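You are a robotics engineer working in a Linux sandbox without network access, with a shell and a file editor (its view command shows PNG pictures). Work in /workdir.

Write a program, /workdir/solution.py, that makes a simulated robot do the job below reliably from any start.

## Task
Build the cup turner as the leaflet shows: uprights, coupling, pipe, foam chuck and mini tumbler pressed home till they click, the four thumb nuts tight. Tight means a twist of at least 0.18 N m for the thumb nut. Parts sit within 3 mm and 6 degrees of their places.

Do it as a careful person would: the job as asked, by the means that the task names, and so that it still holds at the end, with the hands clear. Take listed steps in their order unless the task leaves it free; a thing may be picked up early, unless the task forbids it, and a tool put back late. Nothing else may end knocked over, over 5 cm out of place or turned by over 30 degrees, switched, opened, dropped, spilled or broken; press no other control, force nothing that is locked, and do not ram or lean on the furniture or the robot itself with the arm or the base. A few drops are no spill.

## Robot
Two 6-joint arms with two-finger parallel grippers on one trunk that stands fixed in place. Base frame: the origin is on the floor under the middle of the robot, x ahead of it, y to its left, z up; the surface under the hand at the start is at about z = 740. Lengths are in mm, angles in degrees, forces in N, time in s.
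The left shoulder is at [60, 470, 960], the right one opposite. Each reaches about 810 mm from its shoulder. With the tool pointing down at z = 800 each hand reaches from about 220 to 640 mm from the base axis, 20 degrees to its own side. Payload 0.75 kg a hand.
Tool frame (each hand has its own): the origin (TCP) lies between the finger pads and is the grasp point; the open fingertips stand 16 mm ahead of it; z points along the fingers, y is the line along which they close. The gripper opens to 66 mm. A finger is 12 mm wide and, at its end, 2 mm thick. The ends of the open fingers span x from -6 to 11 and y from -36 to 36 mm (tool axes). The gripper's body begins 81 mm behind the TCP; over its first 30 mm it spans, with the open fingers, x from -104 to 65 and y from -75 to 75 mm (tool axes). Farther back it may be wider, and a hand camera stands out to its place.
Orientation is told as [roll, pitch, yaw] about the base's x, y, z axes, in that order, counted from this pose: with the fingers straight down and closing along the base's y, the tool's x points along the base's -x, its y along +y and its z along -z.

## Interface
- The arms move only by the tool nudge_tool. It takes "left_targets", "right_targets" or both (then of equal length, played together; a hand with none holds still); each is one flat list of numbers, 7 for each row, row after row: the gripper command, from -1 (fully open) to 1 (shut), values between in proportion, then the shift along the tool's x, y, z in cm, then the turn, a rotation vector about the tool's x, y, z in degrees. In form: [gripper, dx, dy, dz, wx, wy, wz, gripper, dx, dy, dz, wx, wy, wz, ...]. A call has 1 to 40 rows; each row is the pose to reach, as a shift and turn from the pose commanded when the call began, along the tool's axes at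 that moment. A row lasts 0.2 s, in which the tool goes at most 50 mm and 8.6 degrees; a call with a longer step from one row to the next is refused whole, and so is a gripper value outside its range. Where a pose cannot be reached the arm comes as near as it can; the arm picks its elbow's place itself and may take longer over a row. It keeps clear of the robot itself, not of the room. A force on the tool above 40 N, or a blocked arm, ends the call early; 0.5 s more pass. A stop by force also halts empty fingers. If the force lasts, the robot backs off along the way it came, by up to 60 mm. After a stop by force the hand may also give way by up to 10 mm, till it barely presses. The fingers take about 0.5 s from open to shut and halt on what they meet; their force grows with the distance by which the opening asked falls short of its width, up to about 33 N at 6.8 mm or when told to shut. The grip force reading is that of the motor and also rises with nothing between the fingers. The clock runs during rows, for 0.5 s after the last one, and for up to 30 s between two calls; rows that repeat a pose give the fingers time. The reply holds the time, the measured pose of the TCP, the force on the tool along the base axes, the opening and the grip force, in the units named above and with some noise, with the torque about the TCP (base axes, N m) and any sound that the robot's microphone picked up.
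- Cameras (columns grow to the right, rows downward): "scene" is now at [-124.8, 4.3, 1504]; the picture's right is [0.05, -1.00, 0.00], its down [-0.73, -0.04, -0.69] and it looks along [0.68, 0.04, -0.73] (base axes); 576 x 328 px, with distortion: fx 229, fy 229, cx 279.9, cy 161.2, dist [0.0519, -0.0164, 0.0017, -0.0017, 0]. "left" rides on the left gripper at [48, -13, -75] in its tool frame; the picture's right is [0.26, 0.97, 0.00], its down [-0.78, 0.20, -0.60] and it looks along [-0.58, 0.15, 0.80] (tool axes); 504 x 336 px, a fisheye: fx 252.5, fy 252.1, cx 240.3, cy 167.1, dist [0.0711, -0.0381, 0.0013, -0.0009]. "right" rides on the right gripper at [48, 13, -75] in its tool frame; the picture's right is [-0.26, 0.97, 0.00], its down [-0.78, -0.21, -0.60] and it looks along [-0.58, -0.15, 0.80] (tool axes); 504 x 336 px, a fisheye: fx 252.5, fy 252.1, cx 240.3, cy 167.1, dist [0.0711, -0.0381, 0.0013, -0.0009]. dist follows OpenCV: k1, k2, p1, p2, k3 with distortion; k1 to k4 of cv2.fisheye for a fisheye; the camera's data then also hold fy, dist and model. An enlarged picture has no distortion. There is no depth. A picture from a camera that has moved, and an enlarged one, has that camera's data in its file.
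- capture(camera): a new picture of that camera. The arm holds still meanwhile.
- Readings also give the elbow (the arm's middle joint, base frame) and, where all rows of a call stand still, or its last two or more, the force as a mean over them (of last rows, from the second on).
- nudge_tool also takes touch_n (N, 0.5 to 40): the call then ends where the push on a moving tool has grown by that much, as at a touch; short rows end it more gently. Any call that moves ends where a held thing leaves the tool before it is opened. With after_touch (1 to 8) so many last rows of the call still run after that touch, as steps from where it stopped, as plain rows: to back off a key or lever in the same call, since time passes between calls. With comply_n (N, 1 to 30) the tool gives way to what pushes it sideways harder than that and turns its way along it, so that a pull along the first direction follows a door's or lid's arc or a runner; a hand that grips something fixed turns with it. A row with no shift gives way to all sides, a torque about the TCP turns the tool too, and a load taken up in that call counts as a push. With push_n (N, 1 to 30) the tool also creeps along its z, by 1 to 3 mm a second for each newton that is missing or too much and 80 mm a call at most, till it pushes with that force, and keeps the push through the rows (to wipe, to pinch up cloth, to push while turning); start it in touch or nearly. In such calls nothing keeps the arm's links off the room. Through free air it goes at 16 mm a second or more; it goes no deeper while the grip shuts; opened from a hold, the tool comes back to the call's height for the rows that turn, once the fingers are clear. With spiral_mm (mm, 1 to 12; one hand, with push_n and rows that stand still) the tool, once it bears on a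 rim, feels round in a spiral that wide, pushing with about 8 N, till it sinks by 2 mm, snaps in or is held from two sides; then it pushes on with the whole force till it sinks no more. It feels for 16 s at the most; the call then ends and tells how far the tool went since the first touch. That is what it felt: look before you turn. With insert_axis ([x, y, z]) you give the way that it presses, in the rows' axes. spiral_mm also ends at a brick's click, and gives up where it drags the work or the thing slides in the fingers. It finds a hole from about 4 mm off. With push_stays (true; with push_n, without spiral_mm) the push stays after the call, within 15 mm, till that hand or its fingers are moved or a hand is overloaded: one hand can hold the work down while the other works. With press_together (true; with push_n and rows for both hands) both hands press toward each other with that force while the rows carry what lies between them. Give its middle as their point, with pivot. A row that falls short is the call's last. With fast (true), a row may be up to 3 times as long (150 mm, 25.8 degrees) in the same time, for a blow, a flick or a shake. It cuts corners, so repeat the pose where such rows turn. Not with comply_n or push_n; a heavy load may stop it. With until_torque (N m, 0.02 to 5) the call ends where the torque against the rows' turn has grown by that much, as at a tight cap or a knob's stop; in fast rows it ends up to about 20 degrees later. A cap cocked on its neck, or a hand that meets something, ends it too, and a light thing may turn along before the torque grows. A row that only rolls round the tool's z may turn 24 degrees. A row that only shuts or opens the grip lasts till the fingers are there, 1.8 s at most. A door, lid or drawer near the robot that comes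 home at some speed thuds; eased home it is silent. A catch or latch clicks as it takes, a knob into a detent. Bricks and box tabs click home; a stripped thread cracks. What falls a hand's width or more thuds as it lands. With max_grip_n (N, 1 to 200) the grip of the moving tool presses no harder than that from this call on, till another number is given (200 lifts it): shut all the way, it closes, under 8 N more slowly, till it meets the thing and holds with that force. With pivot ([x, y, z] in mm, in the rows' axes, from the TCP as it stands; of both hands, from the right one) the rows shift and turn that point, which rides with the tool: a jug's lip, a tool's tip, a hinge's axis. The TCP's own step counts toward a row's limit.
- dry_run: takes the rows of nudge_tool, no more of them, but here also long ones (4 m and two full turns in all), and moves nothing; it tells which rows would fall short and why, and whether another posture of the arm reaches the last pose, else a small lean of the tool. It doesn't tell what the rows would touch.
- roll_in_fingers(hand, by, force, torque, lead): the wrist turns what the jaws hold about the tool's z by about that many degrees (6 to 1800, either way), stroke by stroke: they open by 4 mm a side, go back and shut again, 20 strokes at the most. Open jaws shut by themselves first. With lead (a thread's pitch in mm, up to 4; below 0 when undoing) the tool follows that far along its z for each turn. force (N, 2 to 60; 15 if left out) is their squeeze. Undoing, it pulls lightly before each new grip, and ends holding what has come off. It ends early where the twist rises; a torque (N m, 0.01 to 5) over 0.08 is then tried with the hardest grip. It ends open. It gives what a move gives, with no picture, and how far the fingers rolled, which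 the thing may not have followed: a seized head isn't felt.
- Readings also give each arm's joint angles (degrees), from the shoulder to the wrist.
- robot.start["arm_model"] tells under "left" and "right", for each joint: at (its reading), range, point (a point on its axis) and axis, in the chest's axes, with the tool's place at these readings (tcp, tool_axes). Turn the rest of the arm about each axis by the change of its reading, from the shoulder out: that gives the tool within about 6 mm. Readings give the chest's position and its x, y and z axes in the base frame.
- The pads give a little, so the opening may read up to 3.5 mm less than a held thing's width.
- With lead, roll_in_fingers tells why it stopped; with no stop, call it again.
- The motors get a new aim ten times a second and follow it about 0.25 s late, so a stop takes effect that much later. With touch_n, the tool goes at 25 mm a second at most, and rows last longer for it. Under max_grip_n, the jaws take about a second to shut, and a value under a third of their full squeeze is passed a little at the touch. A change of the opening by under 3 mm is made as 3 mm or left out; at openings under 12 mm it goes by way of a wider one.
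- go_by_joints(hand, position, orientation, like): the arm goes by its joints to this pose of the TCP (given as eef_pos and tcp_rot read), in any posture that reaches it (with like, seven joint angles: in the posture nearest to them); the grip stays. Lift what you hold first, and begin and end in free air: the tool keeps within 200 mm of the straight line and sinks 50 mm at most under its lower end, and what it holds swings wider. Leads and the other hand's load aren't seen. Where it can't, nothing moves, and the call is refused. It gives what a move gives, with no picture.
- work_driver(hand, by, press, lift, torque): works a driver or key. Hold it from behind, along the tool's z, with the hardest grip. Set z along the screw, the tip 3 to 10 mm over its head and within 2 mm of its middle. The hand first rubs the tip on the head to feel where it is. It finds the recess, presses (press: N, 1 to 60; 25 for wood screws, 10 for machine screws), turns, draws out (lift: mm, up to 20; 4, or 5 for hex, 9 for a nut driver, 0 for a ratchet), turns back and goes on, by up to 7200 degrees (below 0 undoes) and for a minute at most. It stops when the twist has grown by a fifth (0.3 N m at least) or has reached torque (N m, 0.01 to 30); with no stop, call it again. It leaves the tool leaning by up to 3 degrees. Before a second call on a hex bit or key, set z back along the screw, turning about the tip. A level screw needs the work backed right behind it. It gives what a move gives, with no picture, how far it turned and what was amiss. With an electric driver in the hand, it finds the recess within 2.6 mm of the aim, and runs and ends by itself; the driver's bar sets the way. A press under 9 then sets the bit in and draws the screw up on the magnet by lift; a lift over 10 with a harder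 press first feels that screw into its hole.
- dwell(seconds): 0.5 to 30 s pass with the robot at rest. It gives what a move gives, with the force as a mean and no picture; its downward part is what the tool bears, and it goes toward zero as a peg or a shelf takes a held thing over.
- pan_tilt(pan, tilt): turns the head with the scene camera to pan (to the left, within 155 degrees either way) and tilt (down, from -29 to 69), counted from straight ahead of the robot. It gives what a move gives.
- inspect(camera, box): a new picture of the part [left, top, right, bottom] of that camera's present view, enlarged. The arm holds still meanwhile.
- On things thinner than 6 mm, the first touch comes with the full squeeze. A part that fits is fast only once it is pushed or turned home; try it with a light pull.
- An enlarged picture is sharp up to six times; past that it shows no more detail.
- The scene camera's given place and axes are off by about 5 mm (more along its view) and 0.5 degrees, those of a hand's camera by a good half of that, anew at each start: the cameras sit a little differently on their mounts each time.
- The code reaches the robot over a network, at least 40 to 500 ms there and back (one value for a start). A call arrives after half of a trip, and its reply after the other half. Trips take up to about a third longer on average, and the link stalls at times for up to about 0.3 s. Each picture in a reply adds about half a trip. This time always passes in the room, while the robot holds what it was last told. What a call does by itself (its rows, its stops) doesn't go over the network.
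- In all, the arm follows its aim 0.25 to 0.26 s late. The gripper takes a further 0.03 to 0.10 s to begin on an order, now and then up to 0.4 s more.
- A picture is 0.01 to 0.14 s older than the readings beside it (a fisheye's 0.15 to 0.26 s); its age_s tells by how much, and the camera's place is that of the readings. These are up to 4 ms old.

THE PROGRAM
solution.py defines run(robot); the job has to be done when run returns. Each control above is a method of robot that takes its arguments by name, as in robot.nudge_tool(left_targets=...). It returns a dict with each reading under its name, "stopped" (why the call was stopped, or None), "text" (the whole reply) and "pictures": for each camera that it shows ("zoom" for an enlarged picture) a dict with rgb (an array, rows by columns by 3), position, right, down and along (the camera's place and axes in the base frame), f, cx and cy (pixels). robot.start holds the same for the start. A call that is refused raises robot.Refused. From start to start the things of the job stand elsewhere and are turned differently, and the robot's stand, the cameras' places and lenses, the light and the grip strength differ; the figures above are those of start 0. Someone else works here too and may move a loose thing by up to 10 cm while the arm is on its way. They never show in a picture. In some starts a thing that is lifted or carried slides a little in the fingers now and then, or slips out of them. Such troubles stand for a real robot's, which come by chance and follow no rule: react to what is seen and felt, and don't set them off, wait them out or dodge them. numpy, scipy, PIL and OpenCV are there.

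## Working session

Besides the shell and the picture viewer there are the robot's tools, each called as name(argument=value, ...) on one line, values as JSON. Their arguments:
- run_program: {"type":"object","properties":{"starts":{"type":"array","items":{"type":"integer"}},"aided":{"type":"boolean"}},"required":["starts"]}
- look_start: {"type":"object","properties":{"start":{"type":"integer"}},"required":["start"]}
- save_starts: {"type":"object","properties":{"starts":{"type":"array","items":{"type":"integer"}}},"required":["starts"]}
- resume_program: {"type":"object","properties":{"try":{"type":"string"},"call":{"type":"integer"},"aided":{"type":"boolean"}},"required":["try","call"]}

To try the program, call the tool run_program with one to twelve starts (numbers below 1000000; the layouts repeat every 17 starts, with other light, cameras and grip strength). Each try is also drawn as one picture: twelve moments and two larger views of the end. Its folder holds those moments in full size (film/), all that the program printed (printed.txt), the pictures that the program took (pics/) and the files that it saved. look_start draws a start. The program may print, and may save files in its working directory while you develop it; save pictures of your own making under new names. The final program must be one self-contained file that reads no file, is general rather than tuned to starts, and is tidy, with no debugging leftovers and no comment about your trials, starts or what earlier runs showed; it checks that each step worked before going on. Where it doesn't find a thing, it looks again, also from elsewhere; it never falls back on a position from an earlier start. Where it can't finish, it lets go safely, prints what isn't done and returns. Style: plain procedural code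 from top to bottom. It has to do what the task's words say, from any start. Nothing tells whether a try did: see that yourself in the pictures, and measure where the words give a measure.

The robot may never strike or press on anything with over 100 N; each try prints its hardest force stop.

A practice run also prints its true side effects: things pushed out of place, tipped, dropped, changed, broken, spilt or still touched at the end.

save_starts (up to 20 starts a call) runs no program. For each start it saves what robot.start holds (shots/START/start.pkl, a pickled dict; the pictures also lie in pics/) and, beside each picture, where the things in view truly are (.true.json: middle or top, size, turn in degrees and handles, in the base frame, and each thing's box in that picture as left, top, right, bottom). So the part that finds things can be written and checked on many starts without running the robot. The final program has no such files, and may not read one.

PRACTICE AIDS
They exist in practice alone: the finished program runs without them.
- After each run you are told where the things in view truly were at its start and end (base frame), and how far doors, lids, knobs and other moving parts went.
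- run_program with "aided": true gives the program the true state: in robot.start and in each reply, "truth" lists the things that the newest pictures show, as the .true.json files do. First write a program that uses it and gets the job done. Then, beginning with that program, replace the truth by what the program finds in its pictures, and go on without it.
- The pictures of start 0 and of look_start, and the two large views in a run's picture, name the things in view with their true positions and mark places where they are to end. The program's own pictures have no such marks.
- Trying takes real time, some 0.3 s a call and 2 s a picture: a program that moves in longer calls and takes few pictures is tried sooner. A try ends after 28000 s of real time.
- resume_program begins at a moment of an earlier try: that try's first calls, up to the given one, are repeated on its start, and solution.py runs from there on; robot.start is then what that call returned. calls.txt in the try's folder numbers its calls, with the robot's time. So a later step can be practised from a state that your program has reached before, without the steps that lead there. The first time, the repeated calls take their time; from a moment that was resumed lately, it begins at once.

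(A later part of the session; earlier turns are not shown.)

```bash
cd /workdir; for s in 24 38 19; do grep -A32 "PLAN thumb nut.*seat" runs/035_start$s/log.txt | awk '/push|work_in/{print} /roll/{n++; if(n<4)print} /PLAN/{n=0}' | cut -c1-150 | head -32; echo; done | head -90;  grep -A22 "work_in left 2.2 tcp \[468.7" runs/035_start24/log.txt | cut -c1-150
```

```text
[427 902s]   push n2 f0 miss [-0.2 -0.  -0.  -0.   0.1  0.1] tcp [467.7 138.1 912.1] F [ 7.  -6.6  0.1]
[428 904s]   push n2 f0 miss [ 0.6 -0.6 -0.3 -0.1 -0.2  0. ] tcp [468.5 137.6 906.8] F [ 1.6 -1.4  3.1]
[429 905s]   push n2 f0 miss [ 0.9 -0.5  1.2 -0.2 -0.1  0. ] tcp [468.9 137.7 904.3] F [ 4.4 -4.6 13.3]
[430 906s]   work_in left 2.2 tcp [468.7 137.7 904.4] F [ 4.7 -4.6  3.4] M [0.1, 0.12, 0.01] w 25.9 g 32.7
[431 908s]   roll 20 False j5 67.9 dq -0.5 twist -0.04 w 25.9 [467.9 137.7 904.8]
[432 910s]   roll 82 False j5 149.8 dq -0.8 twist -0.03 w 25.9 [468.7 138.3 904.6]
[434 918s]   roll 299 False j5 148.6 dq -0.7 twist -0.04 w 25.9 [468.7 138.3 904.8]
[466 1008s]   work_in left -3.5 tcp [471.2 140.  898.9] F [ 3.1 -3.4  1.2] M [0.26, 0.11, 0.01] w 25.9 g 33.1
[467 1010s]   roll 20 True j5 -42.4 dq 0.0 twist 0.33 w 25.9 [471.3 139.9 899. ]
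[468 1011s]   roll 10 False j5 -36.2 dq -3.8 twist -0.47 w 25.9 [471.3 139.8 899. ]
[486 1049s]   work_in left -3.4 tcp [470.1 139.8 899.8] F [-0.7  0.5  0.3] M [-0.03, 0.0, 0.02] w 25.9 g 33.7
[487 1050s]   roll 20 True j5 -34.3 dq 0.0 twist 0.45 w 25.9 [470.2 139.8 899.8]
[488 1052s]   roll 10 False j5 -29.0 dq -4.7 twist -0.59 w 26.3 [470.  139.7 899.8]
[505 1087s]   work_in left -3.3 tcp [471.  139.8 898.9] F [-0.7  0.3  0.1] M [-0.13, -0.03, 0.07] w 25.9 g 33.1
[506 1088s]   roll 20 True j5 -27.9 dq 0.0 twist 0.40 w 25.9 [471.2 139.8 899. ]
[507 1090s]   roll 10 False j5 -21.7 dq -3.8 twist -0.43 w 25.9 [471.1 139.8 899.1]
[559 1211s]   push n2 f0 miss [ 0.3  0.3  0.2 -0.2 -0.2 -0.1] tcp [388.9 148.  914.7] F [ 0.8 -0.2  1.3]
[560 1213s]   push n2 f0 miss [-0.8 -0.2 -2.1 -0.1 -0.  -0. ] tcp [387.9 147.4 907.6] F [-1.4  1.   1. ]
[561 1214s]   push n2 f0 miss [-0.5 -0.1  2.2 -0.  -0.  -0. ] tcp [388.1 147.6 905.2] F [-2.3 -0.3 12.1]
[562 1215s]   work_in left 3.2 tcp [388.  147.6 905.2] F [-0.4 -0.3  0.8] M [-0.26, -0.18, 0.0] w 25.9 g 33.4
[563 1218s]   roll 20 False j5 127.3 dq -0.5 twist -0.02 w 25.9 [387.9 148.  905.2]
[565 1225s]   roll 262 False j5 148.6 dq -0.9 twist -0.05 w 25.9 [388.3 147.8 904.6]
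[567 1234s]   roll 300 False j5 149.2 dq -0.1 twist -0.02 w 25.9 [387.7 148.  904.5]
[601 1337s]   work_in left -2.3 tcp [389.8 148.1 899.4] F [-1.2  0.9  0.7] M [-0.17, 0.01, -0.02] w 25.9 g 33.2
[602 1339s]   roll 20 True j5 -41.6 dq 0.0 twist 0.32 w 25.9 [389.8 148.1 899.4]
[603 1340s]   roll 10 False j5 -35.0 dq -3.4 twist -0.48 w 25.9 [389.8 148.1 899.4]
[623 1380s]   work_in left -3.2 tcp [389.6 148.8 900. ] F [-1.2  0.2 -0.6] M [-0.19, -0.14, 0.04] w 25.9 g 32.5
[624 1381s]   roll 20 True j5 -33.5 dq 0.0 twist 0.27 w 25.9 [390.3 149.5 899.9]
[625 1383s]   roll 10 False j5 -27.5 dq -4.0 twist -0.54 w 25.9 [390.3 149.4 899.9]
[643 1420s]   work_in left -3.2 tcp [390.1 149.6 898.5] F [-1.4  1.7 -0.5] M [-0.12, -0.02, 0.0] w 25.9 g 32.8
[644 1421s]   roll 20 True j5 -26.8 dq 0.0 twist 0.25 w 25.9 [390.3 149.7 898.5]
[645 1423s]   roll 10 False j5 -20.7 dq -3.8 twist -0.61 w 25.9 [390.6 150.1 898.5]

[597 1052s]   push n2 f0 miss [-1.2  0.2 -1.   0.2  0.5  0.1] tcp [394.4 155.5 914.5] F [ 0.2 -0.4  2.3]
[598 1054s]   push n2 f0 miss [-1.   0.8 -1.6  0.3  0.3 -0.1] tcp [394.5 156.1 908. ] F [ 0.4 -1.8 -0.6]
[599 1055s]   work_in left 2.6 tcp [394.5 156.2 907.4] F [ 1.2 -1.  -0.7] M [-0.24, -0.16, -0.01] w 25.8 g 33.1
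[600 1057s]   roll 20 False j5 125.9 dq -0.7 twist -0.02 w 25.8 [394.2 156.5 907.8]
[602 1065s]   roll 263 False j5 148.3 dq -1.0 twist 0.01 w 26.1 [395.6 157.  907.5]
[604 1074s]   roll 300 False j5 148.3 dq -0.9 twist -0.03 w 26.1 [395.2 156.9 907.2]
[635 1160s]   work_in left -2.9 tcp [397.2 155.3 899. ] F [ 0.6 -1.   0.8] M [-0.08, 0.01, -0.02] w 25.8 g 33.2
[636 1161s]   roll 20 True j5 10.7 dq 0.0 twist 0.27 w 25.8 [397.3 155.3 899. ]
[637 1162s]   roll 10 False j5 17.4 dq -3.3 twist -0.44 w 25.8 [397. 155. 899.]
[656 1200s]   work_in left -2.5 tcp [397.2 155.3 899.3] F [-0.1 -0.2  0.2] M [-0.01, -0.16, 0.03] w 25.8 g 32.3
[657 1202s]   roll 20 True j5 18.9 dq 0.0 twist 0.28 w 25.8 [397.2 155.1 899.3]
[658 1203s]   roll 10 False j5 25.3 dq -3.6 twist -0.52 w 25.8 [397.1 154.9 899.2]
[677 1239s]   work_in left -5.2 tcp [396.9 155.6 900.1] F [ 0.6 -0.1  0.6] M [0.25, -0.24, 0.02] w 26.1 g 33.2
[678 1240s]   roll 20 True j5 27.0 dq 0.0 twist 0.47 w 25.8 [396.8 155.2 900.3]
[679 1242s]   roll 10 False j5 32.3 dq -4.8 twist -0.59 w 25.8 [396.8 154.4 900.3]
[725 1341s]   push n2 f0 miss [-0.4 -0.7 -1.6 -0.  -0.1 -0. ] tcp [315.1 157.4 913.8] F [-0.5 -0.2  1. ]
[726 1343s]   push n2 f0 miss [-0.8  0.5 -1.5 -0.   0.  -0.1] tcp [314.7 158.5 907.2] F [ 0.1 -1.  10.3]
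[727 1344s]   work_in left 3.7 tcp [314.8 158.4 907.2] F [ 0.7 -0.8  0.8] M [0.13, 0.15, -0.05] w 25.8 g 32.8
[728 1346s]   roll 20 False j5 119.5 dq -0.3 twist -0.01 w 25.8 [314.6 158.9 907.2]
[730 1355s]   roll 269 False j5 148.8 dq -0.4 twist -0.06 w 26.1 [314.6 158.4 907.1]
[732 1365s]   roll 300 False j5 148.4 dq -0.9 twist -0.03 w 26.1 [314.1 159.  906.8]
[768 1465s]   work_in left -3.5 tcp [315.4 157.3 898.8] F [ 1.5 -1.3  0.1] M [-0.07, 0.03, 0.08] w 25.8 g 33.0
[769 1466s]   roll 20 True j5 7.9 dq -0.0 twist 0.34 w 25.8 [315.4 157.4 898.8]
[770 1468s]   roll 10 False j5 13.9 dq -4.0 twist -0.46 w 25.8 [315.4 157.2 898.8]
[787 1502s]   work_in left -4.1 tcp [315.2 157.6 899.5] F [ 0.7 -1.1  0.1] M [0.14, -0.13, 0.05] w 25.8 g 33.0
[788 1503s]   roll 20 True j5 15.8 dq 0.0 twist 0.36 w 25.8 [315.8 157.8 899.3]
[789 1505s]   roll 10 False j5 21.5 dq -4.3 twist -0.52 w 25.8 [315.7 157.7 899.3]
[807 1540s]   work_in left -3.6 tcp [315.6 157.8 898.9] F [-1.2  1.  -0.2] M [-0.17, -0.01, 0.03] w 25.8 g 32.8
[808 1542s]   roll 20 True j5 22.8 dq 0.0 twist 0.30 w 25.8 [316.5 158.5 898.8]
[809 1543s]   roll 10 False j5 28.5 dq -4.3 twist -0.64 w 25.8 [316.2 158.3 898.7]
[834 1593s]   push n2 f0 miss [ 1.3 -0.4 -0.3 -0.  -0.1 -0.1] tcp [354.4 100.8 853.6] F [ 4.1 -6.  -1.1] help [ 293.9 -117.1  778.3] [ 3.3  1.3 18.4]
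[835 1594s]   push n2 f0 miss [-0.3 -2.8  0.  -0.3 -0.1 -0.4] tcp [352.9 103.1 854. ] F [ 4.6 -8.8 -2.2] help [ 293.9 -117.   778.3] [ 2.1  2.1 18.7]

[318 611s]   push n2 f0 miss [ 0.6  0.7 -0.4  0.2  0.1 -0.1] tcp [354.7 166.  914.6] F [ 0.8 -1.8  2.4]
[319 613s]   push n2 f0 miss [ 0.3 -0.1 -1.3  0.2  0.2  0.1] tcp [354.5 165.2 908.4] F [ 1.2 -0.4  1.4]
[320 614s]   push n2 f0 miss [ 0.4 -0.1  2.2  0.2  0.1  0.1] tcp [354.5 165.2 905.9] F [ 0.3  1.  15.1]
[321 615s]   work_in left 3.2 tcp [354.  165.3 906.1] F [-1.6  3.  -1.7] M [-0.09, -0.09, 0.0] w 25.9 g 32.7
[322 617s]   roll 20 False j5 -54.9 dq -0.5 twist 0.01 w 25.9 [354.1 165.1 906.5]
[323 620s]   roll 205 False j5 149.8 dq -0.8 twist -0.02 w 25.9 [355.  165.9 906.3]
[325 628s]   roll 299 False j5 149.0 dq -0.9 twist -0.07 w 25.9 [355.4 165.6 906.9]
[360 721s]   work_in left -2.9 tcp [359.9 167.3 901.1] F [ 0.4 -0.1 -0.9] M [0.03, 0.05, 0.02] w 25.9 g 33.6
[361 722s]   roll 20 True j5 -60.6 dq 0.0 twist 0.28 w 25.9 [360.1 167.3 901. ]
[362 724s]   roll 10 False j5 -54.2 dq -3.6 twist -0.43 w 25.9 [360.1 167.2 901.1]
[384 766s]   work_in left -3.2 tcp [359.3 167.  900.1] F [ 2.5 -1.9 -0.3] M [-0.03, 0.22, -0.03] w 25.9 g 33.1
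[385 768s]   roll 20 True j5 -52.9 dq 0.0 twist 0.42 w 25.9 [359.3 166.9 900.1]
[386 769s]   roll 10 False j5 -47.2 dq -4.3 twist -0.55 w 25.9 [359.1 166.7 900.2]
[428 861s]   push n2 f0 miss [-0.4 -0.6  0.3  0.1 -0.2  0.1] tcp [277.4 168.2 918.3] F [ 0.8 -0.5  1.9]
[429 862s]   push n2 f0 miss [ 0.8  0.4  0.1 -0.1 -0.1  0.2] tcp [278.7 169.3 913.5] F [ 0.8 -0.3  2.1]
[430 864s]   push n2 f0 miss [ 1.1  0.2  0.5 -0.3 -0.4 -0. ] tcp [278.8 169.2 909. ] F [3.3 0.  1.4]
[431 865s]   push n2 f0 miss [ 0.6  0.5  2.2 -0.2 -0.2  0. ] tcp [278.4 169.5 907.5] F [ 2.6  1.  12.9]
[432 867s]   work_in left 3.2 tcp [277.9 169.7 907.6] F [-1.4  2.  -0.6] M [-0.09, -0.1, 0.0] w 25.9 g 32.9
[433 868s]   roll 20 False j5 -62.9 dq -0.7 twist -0.03 w 25.9 [278.5 169.4 907.9]
[434 872s]   roll 213 False j5 149.9 dq -0.8 twist -0.06 w 25.9 [278.4 169.8 907.8]
[436 881s]   roll 299 False j5 148.5 dq -0.7 twist -0.01 w 25.9 [279.2 169.5 907.5]
[468 980s]   work_in left -3.3 tcp [279.1 167.7 899.6] F [-1.   2.3  0.3] M [-0.15, 0.03, 0.0] w 25.9 g 33.0
[469 981s]   roll 20 True j5 22.7 dq 0.0 twist 0.36 w 25.9 [279.2 167.8 899.5]
[470 983s]   roll 10 False j5 29.0 dq -3.7 twist -0.43 w 25.9 [279.2 167.9 899.5]
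[430 906s]   work_in left 2.2 tcp [468.7 137.7 904.4] F [ 4.7 -4.6  3.4] M [0.1, 0.12, 0.01] w 25.9 g 32.7
[431 908s]   roll 20 False j5 67.9 dq -0.5 twist -0.04 w 25.9 [467.9 137.7 904.8]
[432 910s]   roll 82 False j5 149.8 dq -0.8 twist -0.03 w 25.9 [468.7 138.3 904.6]
[434 918s]   roll 299 False j5 148.6 dq -0.7 twist -0.04 w 25.9 [468.7 138.3 904.8]
[436 926s]   roll 300 False j5 148.8 dq -0.6 twist -0.01 w 25.9 [468.9 138.6 905. ]
[438 935s]   roll 300 False j5 148.3 dq -1.0 twist -0.04 w 25.9 [469.7 138.9 904.7]
[440 943s]   roll 300 False j5 148.5 dq -1.0 twist -0.02 w 25.9 [468.8 138.9 904.7]
[442 951s]   roll 300 False j5 148.9 dq -0.5 twist -0.05 w 25.9 [468.8 139.1 904.9]
[444 959s]   roll 300 False j5 148.5 dq -0.9 twist -0.05 w 25.9 [469.3 139.1 905.3]
[446 968s]   >> nudge_tool stopped in row 15 (left hand): the torque grew by the amount asked; the commanded pose is now the measured one ['stopped in
[446 968s]   roll 300 True j5 118.8 dq 0.0 twist 0.08 w 25.9 [469.4 139.8 905.2]
[447 969s]   roll 10 False j5 125.3 dq -3.5 twist -0.29 w 25.9 [469.4 140.  904.9]
[448 971s]   roll 4 False j5 129.2 dq -3.6 twist -0.26 w 25.9 [469.4 140.  904.9]
[449 972s]   roll 7 False j5 136.0 dq -4.2 twist -0.36 w 25.9 [469.3 140.  904.9]
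[452 976s]   #220 base+ left sc 0.53 su 2 [-0.8  2.7 -0.1 -0.1 -0.1 -0.1] 0.5s
[452 976s]   #221 thumb nut left sc 0.62 su 7 [ -1.   -0.4  -3.8  -0.   -0.4 -26.9] 0.4s
[454 981s]   #222 base+ left sc 0.55 su 1 [ 0.9  0.1  0.7  0.1 -0.2  0. ] 0.5s
[454 981s]   #223 thumb nut left sc 0.49 su 3 [  0.5   0.1  -0.8   0.   -1.4 -25. ] 0.5s
[456 985s]   #224 base+ left sc 0.47 su 0 [-0.7 -0.4  0.5  0.2 -0.   0.1] 0.6s
[456 985s]   #225 thumb nut left sc 0.57 su 6 [  0.8  -0.6  -3.4   0.5   1.3 -27.2] 0.5s
[456 985s]   look_in_seat False 0.62 [ -1.3   0.8  -4.9  -0.5  -0.3 -27.1]
[456 985s] PRINT Setback: the thumb nut is not home.
[459 994s] PLAN thumb nut left w 27 firm here tcp [467.6 139.1 899.1] z [0.01, -0.0, -1.0] x [-1.0, -0.05, -0.01] 0.6s
```

```bash
cd /workdir; ls; wc -l src/*.py; cat src/a_head.py src/c_parts.py
```

```text
__pycache__
build.sh
core.py
core0.py
dev.py
lib0.py
pics
runs
shots
solution.py
src
start0
tools
   112 src/a_head.py
   155 src/b_solids.py
   125 src/c_parts.py
   140 src/d_vision.py
   218 src/e_arms.py
   146 src/f_paths.py
   254 src/g_look.py
   165 src/h_survey.py
   190 src/i_grips.py
   184 src/j_handle.py
   117 src/k_base.py
   253 src/l_fit.py
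   106 src/m_run.py
  2165 total
"""Builds the cup turner in the order of its leaflet.

Lengths are in mm and angles in degrees. A pose is a 4 x 4 matrix; most helpers also take stacks of poses.
Every part has a solid model, whose edges are fitted to enlarged pictures to tell where the part is.
"""
import contextlib
import itertools

import cv2
import numpy as np
from scipy.spatial import ConvexHull
from scipy.spatial.transform import Rotation

X, Y, Z = np.eye(3)
HANDS = ("left", "right")

world = {}      # the robot, the table, the cameras' data and the list of things
arms = {}       # for each hand: its calibration, its last command and reading, and what it holds


class Setback(Exception):
    """A step did not go as planned."""


class OutOfReach(Setback):
    """No hand can do what is needed from where things stand."""


class Lost(Setback):
    """A thing is not where it was thought to be; raising this marks it as lost."""

    def __init__(self, message, thing):
        super().__init__(message)
        thing["lost"] = True


# ---------------------------------------------------------------- poses

def norm(v):
    return np.linalg.norm(v, axis=-1)


def unit(v):
    return v / (norm(v)[..., None] + 1e-12)


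def pose(rotation=np.eye(3), position=(0, 0, 0)):
    T = np.zeros(np.broadcast_shapes(np.shape(rotation)[:-2], np.shape(position)[:-1]) + (4, 4))
    T[..., :3, :3], T[..., :3, 3], T[..., 3, 3] = rotation, position, 1
    return T


def shift(*offset):
    return pose(position=offset[0] if len(offset) == 1 else offset)


def spin(axis, degrees):
    """The rotation matrices for one angle or many."""
    return Rotation.from_rotvec(np.multiply.outer(degrees, unit(np.asarray(axis, float))), degrees=True).as_matrix()


def turn(axis, degrees, centre=(0, 0, 0)):
    R = spin(axis, degrees)
    return pose(R, centre - R @ centre)


def inverse(T):
    return np.linalg.inv(T)


def apply(T, points):
    points = np.asarray(points, float)
    if points.ndim == 1:
        return T[..., :3, :3] @ points + T[..., :3, 3]
    return points @ np.swapaxes(T[..., :3, :3], -1, -2) + T[..., None, :3, 3]


def from_vector(v):
    """The pose of a shift v[:3] and a rotation vector v[3:]."""
    return pose(Rotation.from_rotvec(v[..., 3:], degrees=True).as_matrix(), v[..., :3])


def to_vector(T):
    return np.concatenate([T[..., :3, 3], Rotation.from_matrix(T[..., :3, :3]).as_rotvec(degrees=True)], -1)


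def moved(T, pivot, step):
    """Pose T after a shift step[:3] and a turn step[3:] about the pivot."""
    return shift(pivot) @ from_vector(step) @ shift(-pivot) @ T


def step_between(A, B, point):
    """The step that takes pose A to pose B, counted at a point of the moving frame."""
    return np.r_[apply(B, point) - apply(A, point), to_vector(B @ inverse(A))[3:]]


def angle_between(a, b):
    return np.degrees(np.arccos(np.clip((unit(a) * unit(b)).sum(-1), -1, 1)))


def aligning(a, b, centre=(0, 0, 0)):
    """The shortest turn about centre that takes direction a to direction b."""
    axis = np.cross(a, b)
    return turn(axis if norm(axis) > 1e-6 else np.cross(a, Y if abs(a[1]) < 0.9 else X), angle_between(a, b), centre)


def heading(T):
    return np.degrees(np.arctan2(T[..., 1, 0], T[..., 0, 0]))


def wrapped(degrees):
    return (degrees + 180) % 360 - 180


# ---------------------------------------------------------------- the parts

BASE_TOP, AXIS_HEIGHT, TENON, STUD_Y = 22.0, 79.7, 16.0, 40.0
MOTOR_X, PIPE_X, PAN_X, PEG_X, PEG_Y = -125.0, -8.0, 85.0, -65.5, 48.0
SIDES = (1, -1)


def off_the_ground(points):
    return points[:, 2] > 0.5


def base_model():
    pieces = [box((-160, 160), (-65, 65), (0, BASE_TOP))]
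    pieces += [box((x - half, x + half), (-30.35, 30.35), (0, BASE_TOP), True) for x, half in ((MOTOR_X, 16.4), (PIPE_X, 10.4))]
    for s in SIDES:
        pieces += [rod("z", 4.4, 0, BASE_TOP, (PEG_X, s * PEG_Y), True),
                   box(sorted((PAN_X + s * 56.8, PAN_X + s * 61.8)), (-21.6, 21.6), (BASE_TOP, 26)),
                   box((PAN_X - 39.6, PAN_X + 39.6), sorted((s * 30, s * 35)), (BASE_TOP, 26))]
    return solid(pieces, 1.5, off_the_ground)


def upright_model(layers, height):
    """An upright of layers (from x, to x, the groove's radius), with two studs."""
    side = np.array([(28, -TENON), (30, 2 - TENON), (30, 0), (50, 0), (50, AXIS_HEIGHT)])
    pieces = [prism("x", np.r_[side, arc((0, AXIS_HEIGHT), groove, 0, -180), side[::-1] * [-1, 1]], low, high) for low, high, groove in layers]
    top = height - TENON
    return solid(pieces + [lathe("z", [(AXIS_HEIGHT, 3), (top - 1, 3), (top, 2.2)], (0, s * STUD_Y)) for s in SIDES])


def clamp_model(half, height, groove):
    outline = np.r_[[(50, 0), (50, height), (-50, height), (-50, 0)], arc((0, 0), groove, 180, 0)]
    return solid([prism("x", outline, -half, half)] + [rod("z", 3.75, 0, height, (0, s * STUD_Y), True) for s in SIDES])


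def nut_model():
    body = lathe("z", [(0, 7.6), (6.4, 7.6), (6.6, 13.95), (14.8, 13.95), (16, 12.95)], ripple=0.086)
    return solid([body, prism("z", 0.24 * body["rings"][2, :, :2], 0, 16, True)], 0.5)


def round_model(profile, bore=None, step=1.0):
    """A part that is round about z; a bore (radius, depth) opens at z = 0."""
    return solid([lathe("z", profile)] + ([rod("z", bore[0], 0, bore[1], cut=True)] if bore else []), step)


def tray_model(holders):
    pieces = [prism("z", rounded(115, 150, 2), 0, 9)]
    pieces += [box((x - a, x + a), (y - b, y + b), (9, height)) for x, y, a, b, height in holders]
    return solid(pieces, 3, lambda points: (points[:, 2] > 8) & (np.abs(points[:, :2] / [113, 148]).max(1) > 1))


MODELS = {
    "leaflet": solid([prism("y", [(0, 0), (262, 152), (0, 250)], -212, 212)], 4, lambda points: points[:, 0] < 0.6 * points[:, 2] + 2),
    "base": base_model(),
    "cord peg": round_model([(0, 3), (1, 4), (69, 4), (70, 3)]),
    "drip pan": solid([prism("z", rounded(55, 28, 5), 0, 18), prism("z", rounded(53, 26, 3), 2, 18, True)]),
    "motor upright": upright_model([(-16, -11.7, 14.1), (-11.7, 11.7, 25.7), (11.7, 16, 14.1)], 149),
    "pipe upright": upright_model([(-10, 10, 11.2)], 135),
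    "motor": round_model([(0, 23.4), (1.6, 25), (20.4, 25), (22, 23.4), (22, 4.9), (29, 4.9), (29, 3.45), (41, 3.45), (42, 2.5)]),
    "motor clamp": clamp_model(16, 36, 25.5),
    "pipe clamp": clamp_model(10, 22, 11.2),
    "washer": round_model([(0, 8.2), (3, 8.2)], (3.85, 3), 0.4),
    "thumb nut": nut_model(),
    "coupling": round_model([(0, 9), (20, 9), (20, 7.5), (29, 7.5), (32, 5.9)], (4.2, 14), 0.5),
    "pipe": round_model([(0, 13.3), (19.5, 13.3), (19.5, 10.7), (183, 10.7), (185, 9.2)], (8, 185), 1.5),
    "foam chuck": round_model([(0, 22), (38, 22), (44, 18.6)], (11.5, 30)),
    "tumbler": round_model([(0, 27), (79, 27), (82, 24)], (24, 77)),
    "left tray": tray_model([(x, 89, 3, 30, 23) for x in (-100, -60, -22, 6)] + [(69, 89, 10, 30, 25), (63, -31, 8.5, 14, 27)]),
    "right tray": tray_model([(74, -50, 34, 13, 21)] + [(x, -120, 6, 6, 14) for x in (-81, -27, 27, 81)]
                             + [(x, 38, 3, 28, 26) for x in (-86, -62, 18, 77)] + [(x, 116, 3, 15, 27) for x in (-65, 63)]),
}

# How many turns about its z leave a part as it was.
ROUND = 24
SYMMETRY = {"left tray": 2, "right tray": 2, "drip pan": 2, "motor upright": 2, "pipe upright": 2, "motor clamp": 2, "pipe clamp": 2,
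            "thumb nut": 6, **dict.fromkeys(("cord peg", "motor", "washer", "coupling", "pipe", "foam chuck", "tumbler"), ROUND)}

# The ways a part can lie: which of its directions is up.
UPRIGHT, INVERTED, ON_FACE, ON_EDGE = (0, 0, 1), (0, 0, -1), (1, 0, 0), (0, 1, 0)
RESTS = {
    **dict.fromkeys(("leaflet", "base", "left tray", "right tray", "washer"), [UPRIGHT]),
    **dict.fromkeys(("motor upright", "pipe upright"), [UPRIGHT, ON_FACE, ON_EDGE]),
    **dict.fromkeys(("motor clamp", "pipe clamp"), [UPRIGHT, INVERTED, ON_FACE, ON_EDGE]),
    **dict.fromkeys(("coupling", "foam chuck", "tumbler"), [ON_FACE, UPRIGHT, INVERTED]),
    "drip pan": [UPRIGHT, INVERTED, ON_EDGE, ON_FACE], "cord peg": [ON_FACE, UPRIGHT], "pipe": [(1, 0, 0.015)],
    "motor": [ON_FACE, UPRIGHT, (0.69, 0, -0.72)], "thumb nut": [UPRIGHT, INVERTED, ON_EDGE, (0, 0.81, 0.59)],
}

# Thumb nuts that have come off their pins also lean on them, or on the tray's rim, at any angle.
LEANS = {"thumb nut": [tuple(spin(axis, tilt) @ Z) for tilt in (14, 28, 44, 64, 90, 155) for axis in (X, Y)]}

LYING = turn(Y, 90)

# Where the parts are kept, in their tray's frame.
TRAYS = {
    "left tray": [("motor upright", shift(-80, 89, 9 + TENON)), ("pipe upright", shift(-8, 89, 9 + TENON)),
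                  ("motor", shift(48, 89, 37) @ LYING), ("coupling", shift(53, -31, 30) @ LYING),
                  ("motor clamp", shift(-80, -31, 9)), ("pipe clamp", shift(-8, -31, 9))]
                 + [("washer", shift(x, -123, 19)) for x in (-81, -27, 27, 81)],
    "right tray": [("drip pan", shift(-50, -50, 9)), ("foam chuck", shift(-95, 38, 35) @ LYING),
                   ("tumbler", shift(5, 38, 40) @ LYING), ("pipe", shift(-96, 116, 32) @ LYING)]
                  + [("cord peg", shift(x, -50, 11)) for x in (56, 92)]
                  + [("thumb nut", shift(x, -120, 14) @ turn(Z, 90)) for x in (-81, -27, 27, 81)],
}

FINGER_X, FINGER_TIP = 3.0, 16.0
TIP = np.array([FINGER_X, 0, FINGER_TIP])


def finger_section(side, back):
    """The corners of a shut finger's cross-section, some way back from its tip."""
    inner, outer = (4.73 + 0.36 * back, 0.1 + 0.099 * back), (4.73 + 0.208 * back, 2.5 + 0.421 * back)
    corners = [(FINGER_X + s * half, side * y, FINGER_TIP - back) for s, (half, y) in ((-1, inner), (1, inner), (1, outer), (-1, outer))]
    return corners[::-side]


FINGERS = [solid([wedge(finger_section(s, 0), finger_section(s, 60)), box((-25, 31), sorted((6 * s, 32 * s)), (-75, -42))],
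                 0.5, lambda points: points[:, 2] > -25) for s in SIDES]
PALM = solid([box((-22, 22), (-75, 75), (-97, -72)), box((-112, 15), (-28, 28), (-135, -85)), box((38, 58), (-23, 23), (-90, -70)),
              box((-38, 38), (-38, 38), (-230, -97))], 8)


def fingers(opening):
    return group([(model, shift(0, s * opening / 2, 0)) for model, s in zip(FINGERS, SIDES)])
```

```bash
cd /workdir; cat src/e_arms.py src/f_paths.py
```

```text
# ---------------------------------------------------------------- the arms

SHOULDERS = {"left": np.array([60.0, 470, 960]), "right": np.array([60.0, -470, 960])}
UPPER_ARM, FOREARM, HAND = np.array([60.0, 0, 300]), 300.0, 199.8
JOINT_LOW, JOINT_HIGH = np.array([-130, -80, 24, -140, 16, -164]), np.array([130, 63, 165, 140, 119, 164])
STIFFNESS = np.array([2.5, 6, 8, 1.4, 2, 0.27])                  # N m for a degree
JOINT_SCATTER = np.array([0.08, 0.15, 0.12, 0.1, 0.12, 0.12])
FLANGE, DOWN = spin(Y, 90), np.diag([-1.0, 1, -1])


def arm_poses(hand, q):
    """The tool's pose, the elbow and the wrist for one set of joint angles or many."""
    R = spin(Z, q[..., 0]) @ spin(Y, q[..., 1])
    elbow = SHOULDERS[hand] + R @ UPPER_ARM
    R = R @ spin(Y, q[..., 2] - 90)
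    wrist = elbow + FOREARM * R[..., 0]
    R = R @ spin(X, q[..., 3]) @ spin(Y, q[..., 4]) @ spin(X, q[..., 5]) @ FLANGE
    return pose(R, wrist + HAND * R[..., 2]), elbow, wrist


def joints_for(hand, T):
    """Joint angles for one tool pose or many; beyond reach the arm is stretched toward it."""
    x, y, z = (T[..., :3, 3] - HAND * T[..., :3, 2] - SHOULDERS[hand]).T
    out, upper = np.hypot(x, y), norm(UPPER_ARM)
    span = np.hypot(out, z)
    rise = np.arctan2(z, out) + np.arccos(np.clip((upper ** 2 + span ** 2 - FOREARM ** 2) / (2 * upper * span), -1, 1))
    waist = np.degrees(np.arctan2(y, x))
    shoulder = np.degrees(np.arctan2(UPPER_ARM[2], UPPER_ARM[0]) - rise)
    dip = np.degrees(np.arctan2(upper * np.sin(rise) - z, out - upper * np.cos(rise)))
    M = spin(Y, -dip) @ spin(Z, -waist) @ T[..., :3, :3] @ FLANGE.T
    wrist = np.degrees([np.arctan2(M[..., 1, 0], -M[..., 2, 0]), np.arccos(np.clip(M[..., 0, 0], -1, 1)),
                        np.arctan2(M[..., 0, 1], M[..., 0, 2])])
    return np.stack([waist, shoulder, dip - shoulder + 90, *wrist], -1)


def joint_room(q):
    """Degrees left to the nearest joint limit."""
    return np.minimum(q - JOINT_LOW, JOINT_HIGH - q).min(-1)


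def friction_band(hand, q):
    """A joint comes to rest in a band beside its aim: the band's middle and half its width."""
    T, elbow, wrist = arm_poses(hand, q)
    lever = 0.83 * elbow + 1.02 * wrist + 0.4 * T[..., :3, 3] - 2.25 * SHOULDERS[hand]
    load = 9.81e-3 * (lever * spin(Z, q[..., 0])[..., 0]).sum(-1)[..., None] * np.eye(6)[1]
    return [0, 0.23, 0.34, 0, 0, 0] + 0.142 * load, arms[hand]["friction"] + 0.099 * load


def read_pose(reply, hand):
    return pose(Rotation.from_euler("xyz", reply[hand + "_tcp_rot"], degrees=True).as_matrix() @ DOWN, reply[hand + "_eef_pos"])


def joints(hand):
    """The true joint angles: the readings and their calibrated offsets."""
    return arms[hand]["read"] + arms[hand]["offsets"]


def tool_pose(hand):
    return arm_poses(hand, joints(hand))[0]


def listen(reply):
    """Counts the clicks of parts that go home and the pops of parts that come out again."""
    for line in reply["text"].splitlines():
        if line.startswith("heard"):
            world["clicks"] += line.count("snap") + line.count("click")
            world["pops"] += line.count("pop")
    return reply


def take_readings(reply):
    listen(reply)
    for hand, arm in arms.items():
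        arm.update(read=joints_for(hand, read_pose(reply, hand)), opening=reply[hand + "_gripper_width"],
                   squeeze=reply[hand + "_grip_force"], twist=read_pose(reply, hand)[:3, 2] @ reply[hand + "_wrist_torque"],
                   force=np.array(reply.get(hand + "_mean force", reply[hand + "_force"])))
        if arm["held"]:
            put(arm["held"], tool_pose(hand) @ arm["held"]["in hand"])
    return reply


def resting_aim(hand, q):
    """The aim at which the joints stay at q and press on nothing."""
    return q - arms[hand]["offsets"] - friction_band(hand, q)[0]


def forget_aim(hand):
    """After the robot has moved by itself, its aim is taken to lie in the middle of the friction band."""
    arms[hand].update(aim=resting_aim(hand, joints(hand)), trust=0.0)


def send(aims, **options):
    """Runs rows of joint aims for one hand or both. The last aim of the shorter list is held."""
    count = max(len(rows) for rows in aims.values())
    aims = {hand: np.vstack([arms[hand]["aim"], rows] + [rows[-1]] * (count - len(rows))) for hand, rows in aims.items()}
    tools = [arm_poses(hand, rows)[0] for hand, rows in aims.items()]
    steps = np.array([to_vector(inverse(T[:-1]) @ T[1:]) for T in tools])
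    splits = np.maximum(norm(steps[..., :3]) / 47, norm(steps[..., 3:]) / 8.2).max(0).astype(int) + 1
    places = np.concatenate([k + np.arange(1, n + 1) / n for k, n in enumerate(splits)])
    for chunk in np.array_split(places, np.ceil(len(places) / 40)):
        targets, ends = {}, {}
        for hand, rows in aims.items():
            q = np.array([np.interp(chunk, np.arange(count + 1), column) for column in rows.T]).T
            v = to_vector(inverse(arm_poses(hand, arms[hand]["aim"])[0]) @ arm_poses(hand, q)[0])
            targets[hand + "_targets"] = np.c_[np.full(len(q), arms[hand]["grip"]), v[:, :3] / 10, v[:, 3:]].ravel().tolist()
            ends[hand] = q[-1]
        reply = take_readings(world["robot"].nudge_tool(**targets, **options))
        for hand in aims:
            arms[hand].update(aim=ends[hand], trust=arms[hand]["trust"] * (hand + " hand out of reach" not in reply["text"]))
        if reply["stopped"]:
            for hand in aims:
                forget_aim(hand)
            raise Setback(f"the move was stopped: {reply['stopped']}")
    return reply


def paced(hand, path, speed):
    """Rows along a path of joint angles, at up to speed mm/s and gentle at both ends."""
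    T = arm_poses(hand, path)[0]
    steps = to_vector(inverse(T[:-1]) @ T[1:])
    turns = np.maximum(norm(steps[:, 3:]), 0.7 * np.abs(np.diff(path, axis=0)).max(1))
    rows = np.r_[0, np.cumsum(np.maximum(norm(steps[:, :3]) / (0.2 * speed), turns / min(7.5, speed / 12)) + 1e-6)]
    weights = np.r_[0.5, np.ones(int(rows[-1])), 0.5] if rows[-1] > 0.5 else np.ones(1)
    return np.array([np.interp(np.cumsum(weights) / weights.sum() * rows[-1], rows, column) for column in path.T]).T


def aims_for(hand, rows):
    """Aims that lead each joint through its friction to the wanted angles."""
    steps = np.diff(np.vstack([joints(hand), rows]), axis=0)
    way = np.sign(steps) * (np.abs(steps) > 0.035 / len(rows))
    return resting_aim(hand, rows) + way * friction_band(hand, rows)[1], way[-1]


def follow(hand, path, speed, free=True):
    """Moves along a path of joint angles. In free air it learns from where the joints end."""
    arm, rows = arms[hand], paced(hand, path, speed)
    aims, way = aims_for(hand, rows)
    send({hand: np.vstack([aims, aims[-1], resting_aim(hand, rows[-1])])})
    if free:
        miss = joints(hand) - rows[-1]
        arm["aim"] = arm["aim"] + miss * (1 - 0.7 * arm["trust"])
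        arm["friction"] = np.clip(arm["friction"] - 0.12 * arm["trust"] * way * np.clip(miss, -0.3, 0.3), 0.03, 0.8)
        arm["trust"] = min(arm["trust"] + 0.5, 1)


def straight_line(hand, start, end):
    step = step_between(start, end, np.zeros(3))
    shares = np.linspace(0, 1, int(max(norm(step[:3]) / 8, norm(step[3:]) / 3)) + 2)
    return joints_for(hand, moved(start, start[:3, 3], shares[:, None] * step))


def glide(hand, target, speed=100, free=True):
    path = straight_line(hand, tool_pose(hand), target)
    if joint_room(path).min() < min(-7, joint_room(path[0]) - 1) or np.abs(np.diff(path, axis=0)).max() > 25:
        raise Setback("the arm can't go there in a straight line")
    follow(hand, path, speed, free)


def joint_rates(hand, point):
    """The step of a point of the tool for a degree of each joint, as columns."""
    T = arm_poses(hand, joints(hand) + 0.01 * np.r_[np.zeros((1, 6)), np.eye(6)])[0]
    return np.array([step_between(T[0], turned, point) for turned in T[1:]]).T / 0.01


def settle(hand, target, point, way, across=0.5, along=1.2):
    """Brings a point of the tool to its place within tolerances across and along a way.
    Every joint that moves adds an error of its own, so the last corrections use as few joints as will do."""
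    weights = np.diag([1 / across] * 3 + [1 / 1.0] * 3)
    weights[:3, :3] -= np.outer(way, way) * (1 / across - 1 / along)
    for attempt in range(9):
        miss = step_between(tool_pose(hand), target, point)
        if norm(weights @ miss) < 1 + 0.1 * attempt:
            return
        if norm(miss[:3]) > 5 or norm(miss[3:]) > 3:
            if attempt > 1:
                raise Setback("something is in the hand's way")
            glide(hand, target, 70)
            continue
        rates, choices = weights @ joint_rates(hand, point), []
        for used in list(itertools.product((0, 1), repeat=6))[1:]:
            change = np.linalg.solve((rates * used).T @ (rates * used) + np.eye(6), (rates * used).T @ weights @ miss)
            choices.append((np.hypot(norm(weights @ miss - rates @ change), np.linalg.norm(rates * used * JOINT_SCATTER)), change))
        follow(hand, joints(hand) + np.outer([0, 1], min(choices, key=lambda choice: choice[0])[1]), 60)


def strain(hand, point, force):
    """How far the joints' aims must lead for a point of the tool to push with a force."""
    return np.degrees(joint_rates(hand, point)[:3].T @ force) / 1000 / STIFFNESS


def push_aim(hand, point, force):
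    """The aim at which a point of the tool pushes with a force from where it is."""
    lead = strain(hand, point, force)
    return resting_aim(hand, joints(hand)) + lead + friction_band(hand, joints(hand))[1] * np.clip(lead / 0.2, -1, 1)


def relax(hand):
    send({hand: [resting_aim(hand, joints(hand))] * 2})


def roll(hand, by, opening, step=23, **options):
    """Sets the fingers and turns the last joint alone; tells whether the turn was stopped."""
    arm = arms[hand]
    arm["grip"] = 1 - opening / 33
    rows = [(arm["grip"], 0, 0, 0, 0, 0, angle) for angle in np.linspace(0, by, int(abs(by) / step) + 2)]
    reply = take_readings(world["robot"].nudge_tool(**{hand + "_targets": np.ravel(rows).tolist()}, **options))
    arm["aim"][5] += by
    if reply["stopped"]:
        forget_aim(hand)
    return bool(reply["stopped"])


def set_opening(hand, opening, **options):
    """Opens the fingers to a width; 0 shuts them with their whole force."""
    arms[hand]["grip"] = float(np.clip(1 - opening / 33, -1, 1))
    send({hand: [arms[hand]["aim"]] * 2}, **options)


# ---------------------------------------------------------------- keeping clear

def gripper_balls():
    """Balls that fill the gripper: x, y, z, radius, and how far y follows the opening."""
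    balls = []
    for back, s, k in itertools.product((1.3, 4, 8, 13, 19, 26, 34, 44, 56, 70), SIDES, (-1, 0, 1)):
        radius = 1.2 + 0.16 * back
        balls.append((FINGER_X + k * (3.7 + 0.2 * back), s * (0.1 + 0.1 * back + radius), FINGER_TIP - back, radius, s / 2))
    balls += [(x, y, -86, 16, 0) for x in (-9, 15) for y in np.linspace(-63, 63, 7)]
    balls += [(x, y, z, 18, 0) for x in (-97, -72, -47) for y in (-11, 11) for z in (-101, -123)]
    balls += [(50, y, -80, 18, 0) for y in (-13, 13)] + [(-8, 0, -115, 38, 0), (0, 0, -160, 40, 0), (0, 0, -200, 42, 0)]
    return np.array(balls)


GRIPPER = gripper_balls()
TRUNK_FRONT, TRUNK_TOP = 143.0, 883.0


def spread_points(points, count):
    """Some of the points, as far apart as can be."""
    chosen, gaps = [], norm(points - points.mean(0)) + 1e3
    for _ in range(count):
        chosen.append(points[gaps.argmax()])
        gaps = np.minimum(gaps, norm(points - chosen[-1]))
    return np.array(chosen)


SKINS = {kind: spread_points(np.r_[model["points"], model["hull"]], 70) for kind, model in MODELS.items()}


def gripper_points(opening):
    return GRIPPER[:, :3] + np.outer(GRIPPER[:, 4], Y) * opening


def arm_balls(hand, q, opening, held=None):
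    """Centres and radii of balls for the gripper, the forearm and what is held, for rows of joint angles."""
    T, elbow, wrist = arm_poses(hand, q)
    load = apply(held["in hand"], SKINS[held["kind"]]) if held else np.zeros((0, 3))
    forearm = wrist[:, None] + np.linspace(0.15, 1, 7)[:, None] * (elbow - wrist)[:, None]
    return (np.concatenate([apply(T, gripper_points(opening)), forearm, apply(T, load)], 1),
            np.r_[GRIPPER[:, 3], np.full(7, 40), np.zeros(len(load))])


def standing_things(*but):
    """The things whose places are known and that no hand holds."""
    left_out = [*but, *(arm["held"] for arm in arms.values())]
    return [thing for thing in world["things"] if thing["pose"] is not None and not any(thing is other for other in left_out)]


def middle_of(thing):
    return apply(thing["pose"], MODELS[thing["kind"]]["middle"])


def gaps(centres, radii, things, horizon=25, room=True):
    """How far each ball is from the things and, with room, from the table, the wall and the robot's trunk, up to a horizon."""
    radii = np.broadcast_to(radii, centres.shape[:-1])
    x, y, z = np.moveaxis(centres, -1, 0)
    trunk = np.hypot(np.maximum(x - TRUNK_FRONT, 0), np.maximum(z - TRUNK_TOP, 0))
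    gap = np.minimum(np.min([z - world["table"], world["wall"] - y, trunk], 0) - radii + 1e3 * (not room), horizon)
    for thing in things:
        model = MODELS[thing["kind"]]
        local = apply(inverse(thing["pose"]), centres)
        near = (np.abs(local - model["middle"]) - (model["high"] - model["middle"])).max(-1) < radii + horizon
        if near.any():
            gap[near] = np.minimum(gap[near], distance(model, local[near]) - radii[near])
    return gap


def other(hand):
    return HANDS[hand == "left"]


def arm_gaps(hand, q, opening, things, held=None, horizon=25, beside=None):
    """The gaps of an arm's balls, for rows of joint angles. beside is the other arm's posture, if not its present one."""
    centres, radii = arm_balls(hand, q, opening, held)
    posture, load = joints(other(hand)) if beside is None else beside, arms[other(hand)]["held"]
    if load:
        things = things + [dict(load, pose=arm_poses(other(hand), posture)[0] @ load["in hand"])]
    gap = gaps(centres, radii, things, horizon)
    (others,), their_radii = arm_balls(other(hand), posture[None], arms[other(hand)]["opening"])
    for centre, radius in zip(others[their_radii > 6], their_radii[their_radii > 6]):
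        if norm(centres[:, 0] - centre).min() < 620:
            gap = np.minimum(gap, norm(centres - centre) - radii - radius)
    return gap


def raised(hand, q, height):
    """Joint angles like q, with the tool at some height at least, and drawn in as far as that needs."""
    T, _, wrist = arm_poses(hand, q)
    lift = max(height - T[2, 3], 0) * Z
    arm = wrist + lift - SHOULDERS[hand]
    surplus = max(norm(arm[:2]) - np.sqrt(max(595 ** 2 - arm[2] ** 2, 0)), 0)
    return np.clip(joints_for(hand, shift(lift - surplus * unit(arm * [1, 1, 0])) @ T), JOINT_LOW, JOINT_HIGH)


def through(corners):
    legs = [np.linspace(a, b, int(np.abs((b - a) * [1, 1, 1, 0.4, 0.4, 0.25]).max() / 1.2) + 2)[1:] for a, b in itertools.pairwise(corners)]
    return np.vstack([corners[0], *legs])


def travel(hand, target, margin=18):
    """Goes to a pose by the shortest of some routes that keeps clear of everything."""
    arm, here, there = arms[hand], joints(hand), joints_for(hand, target)
    routes = [[here, there]]
    for height in np.arange(min(tool_pose(hand)[2, 3], target[2, 3]) + 35, 1130, 45):
        up, down = raised(hand, here, height), raised(hand, there, height)
        routes += [[here, up, there], [here, down, there], [here, up, down, there]]
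    paths = sorted((through(route) for route in routes), key=lambda path: len(paced(hand, path, 230)))
    best = (-np.inf, None)
    for path in paths:
        gap = arm_gaps(hand, path, arm["opening"], standing_things(), arm["held"], margin + 5)
        covered = np.r_[0, np.cumsum(norm(np.diff(arm_poses(hand, path)[0][:, :3, 3], axis=0)))][:, None]
        wanted = np.minimum(gap[0].min() + 0.2 * covered, gap[-1].min() + 0.2 * (covered[-1] - covered))
        best = max(best, ((gap - np.minimum(wanted, margin)).min(), path), key=lambda entry: entry[0])
        if best[0] > -0.5:
            break
    if best[0] < -0.6 * margin:
        raise Setback("no clear way was found")
    follow(hand, best[1], 230)


def park(hand):
    """Draws a hand back to where it hides nothing; with a load it stays low and over the table."""
    x, z = (world["front"] + 60, 980) if arms[hand]["held"] else (220, 1100)
    target = pose(DOWN, [x, 0.85 * SHOULDERS[hand][1], z])
    if norm(tool_pose(hand)[:3, 3] - target[:3, 3]) > 40:
        travel(hand, target)


def leaning_tools(leans=(0, 15, 30, 45), rolls=range(0, 360, 30)):
    """Orientations of a tool that points down or leans to any side."""
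    tilts = [spin([np.cos(a), np.sin(a), 0], lean) for lean in leans for a in np.radians(range(0, 360, 45) if lean else [0])]
    return pose(np.array([tilt @ spin(Z, roll) @ DOWN for tilt in tilts for roll in rolls]))


def viewpoints(hand, point, away, margin=35):
    """Clear tool poses, and their joint angles, from which the hand's camera sees a point above its fingers."""
    eye = arms[hand]["mount"]
    T = shift(point) @ leaning_tools() @ shift(-apply(eye, away * unit(np.array([0, -0.22, 1]))))
    q = joints_for(hand, T)
    keep = joint_room(q) > 4
    T, q = T[keep], q[keep]
    keep = arm_gaps(hand, q, arms[hand]["opening"], standing_things(), arms[hand]["held"], margin + 1).min(1, initial=99) > margin
    return T[keep], q[keep]
```

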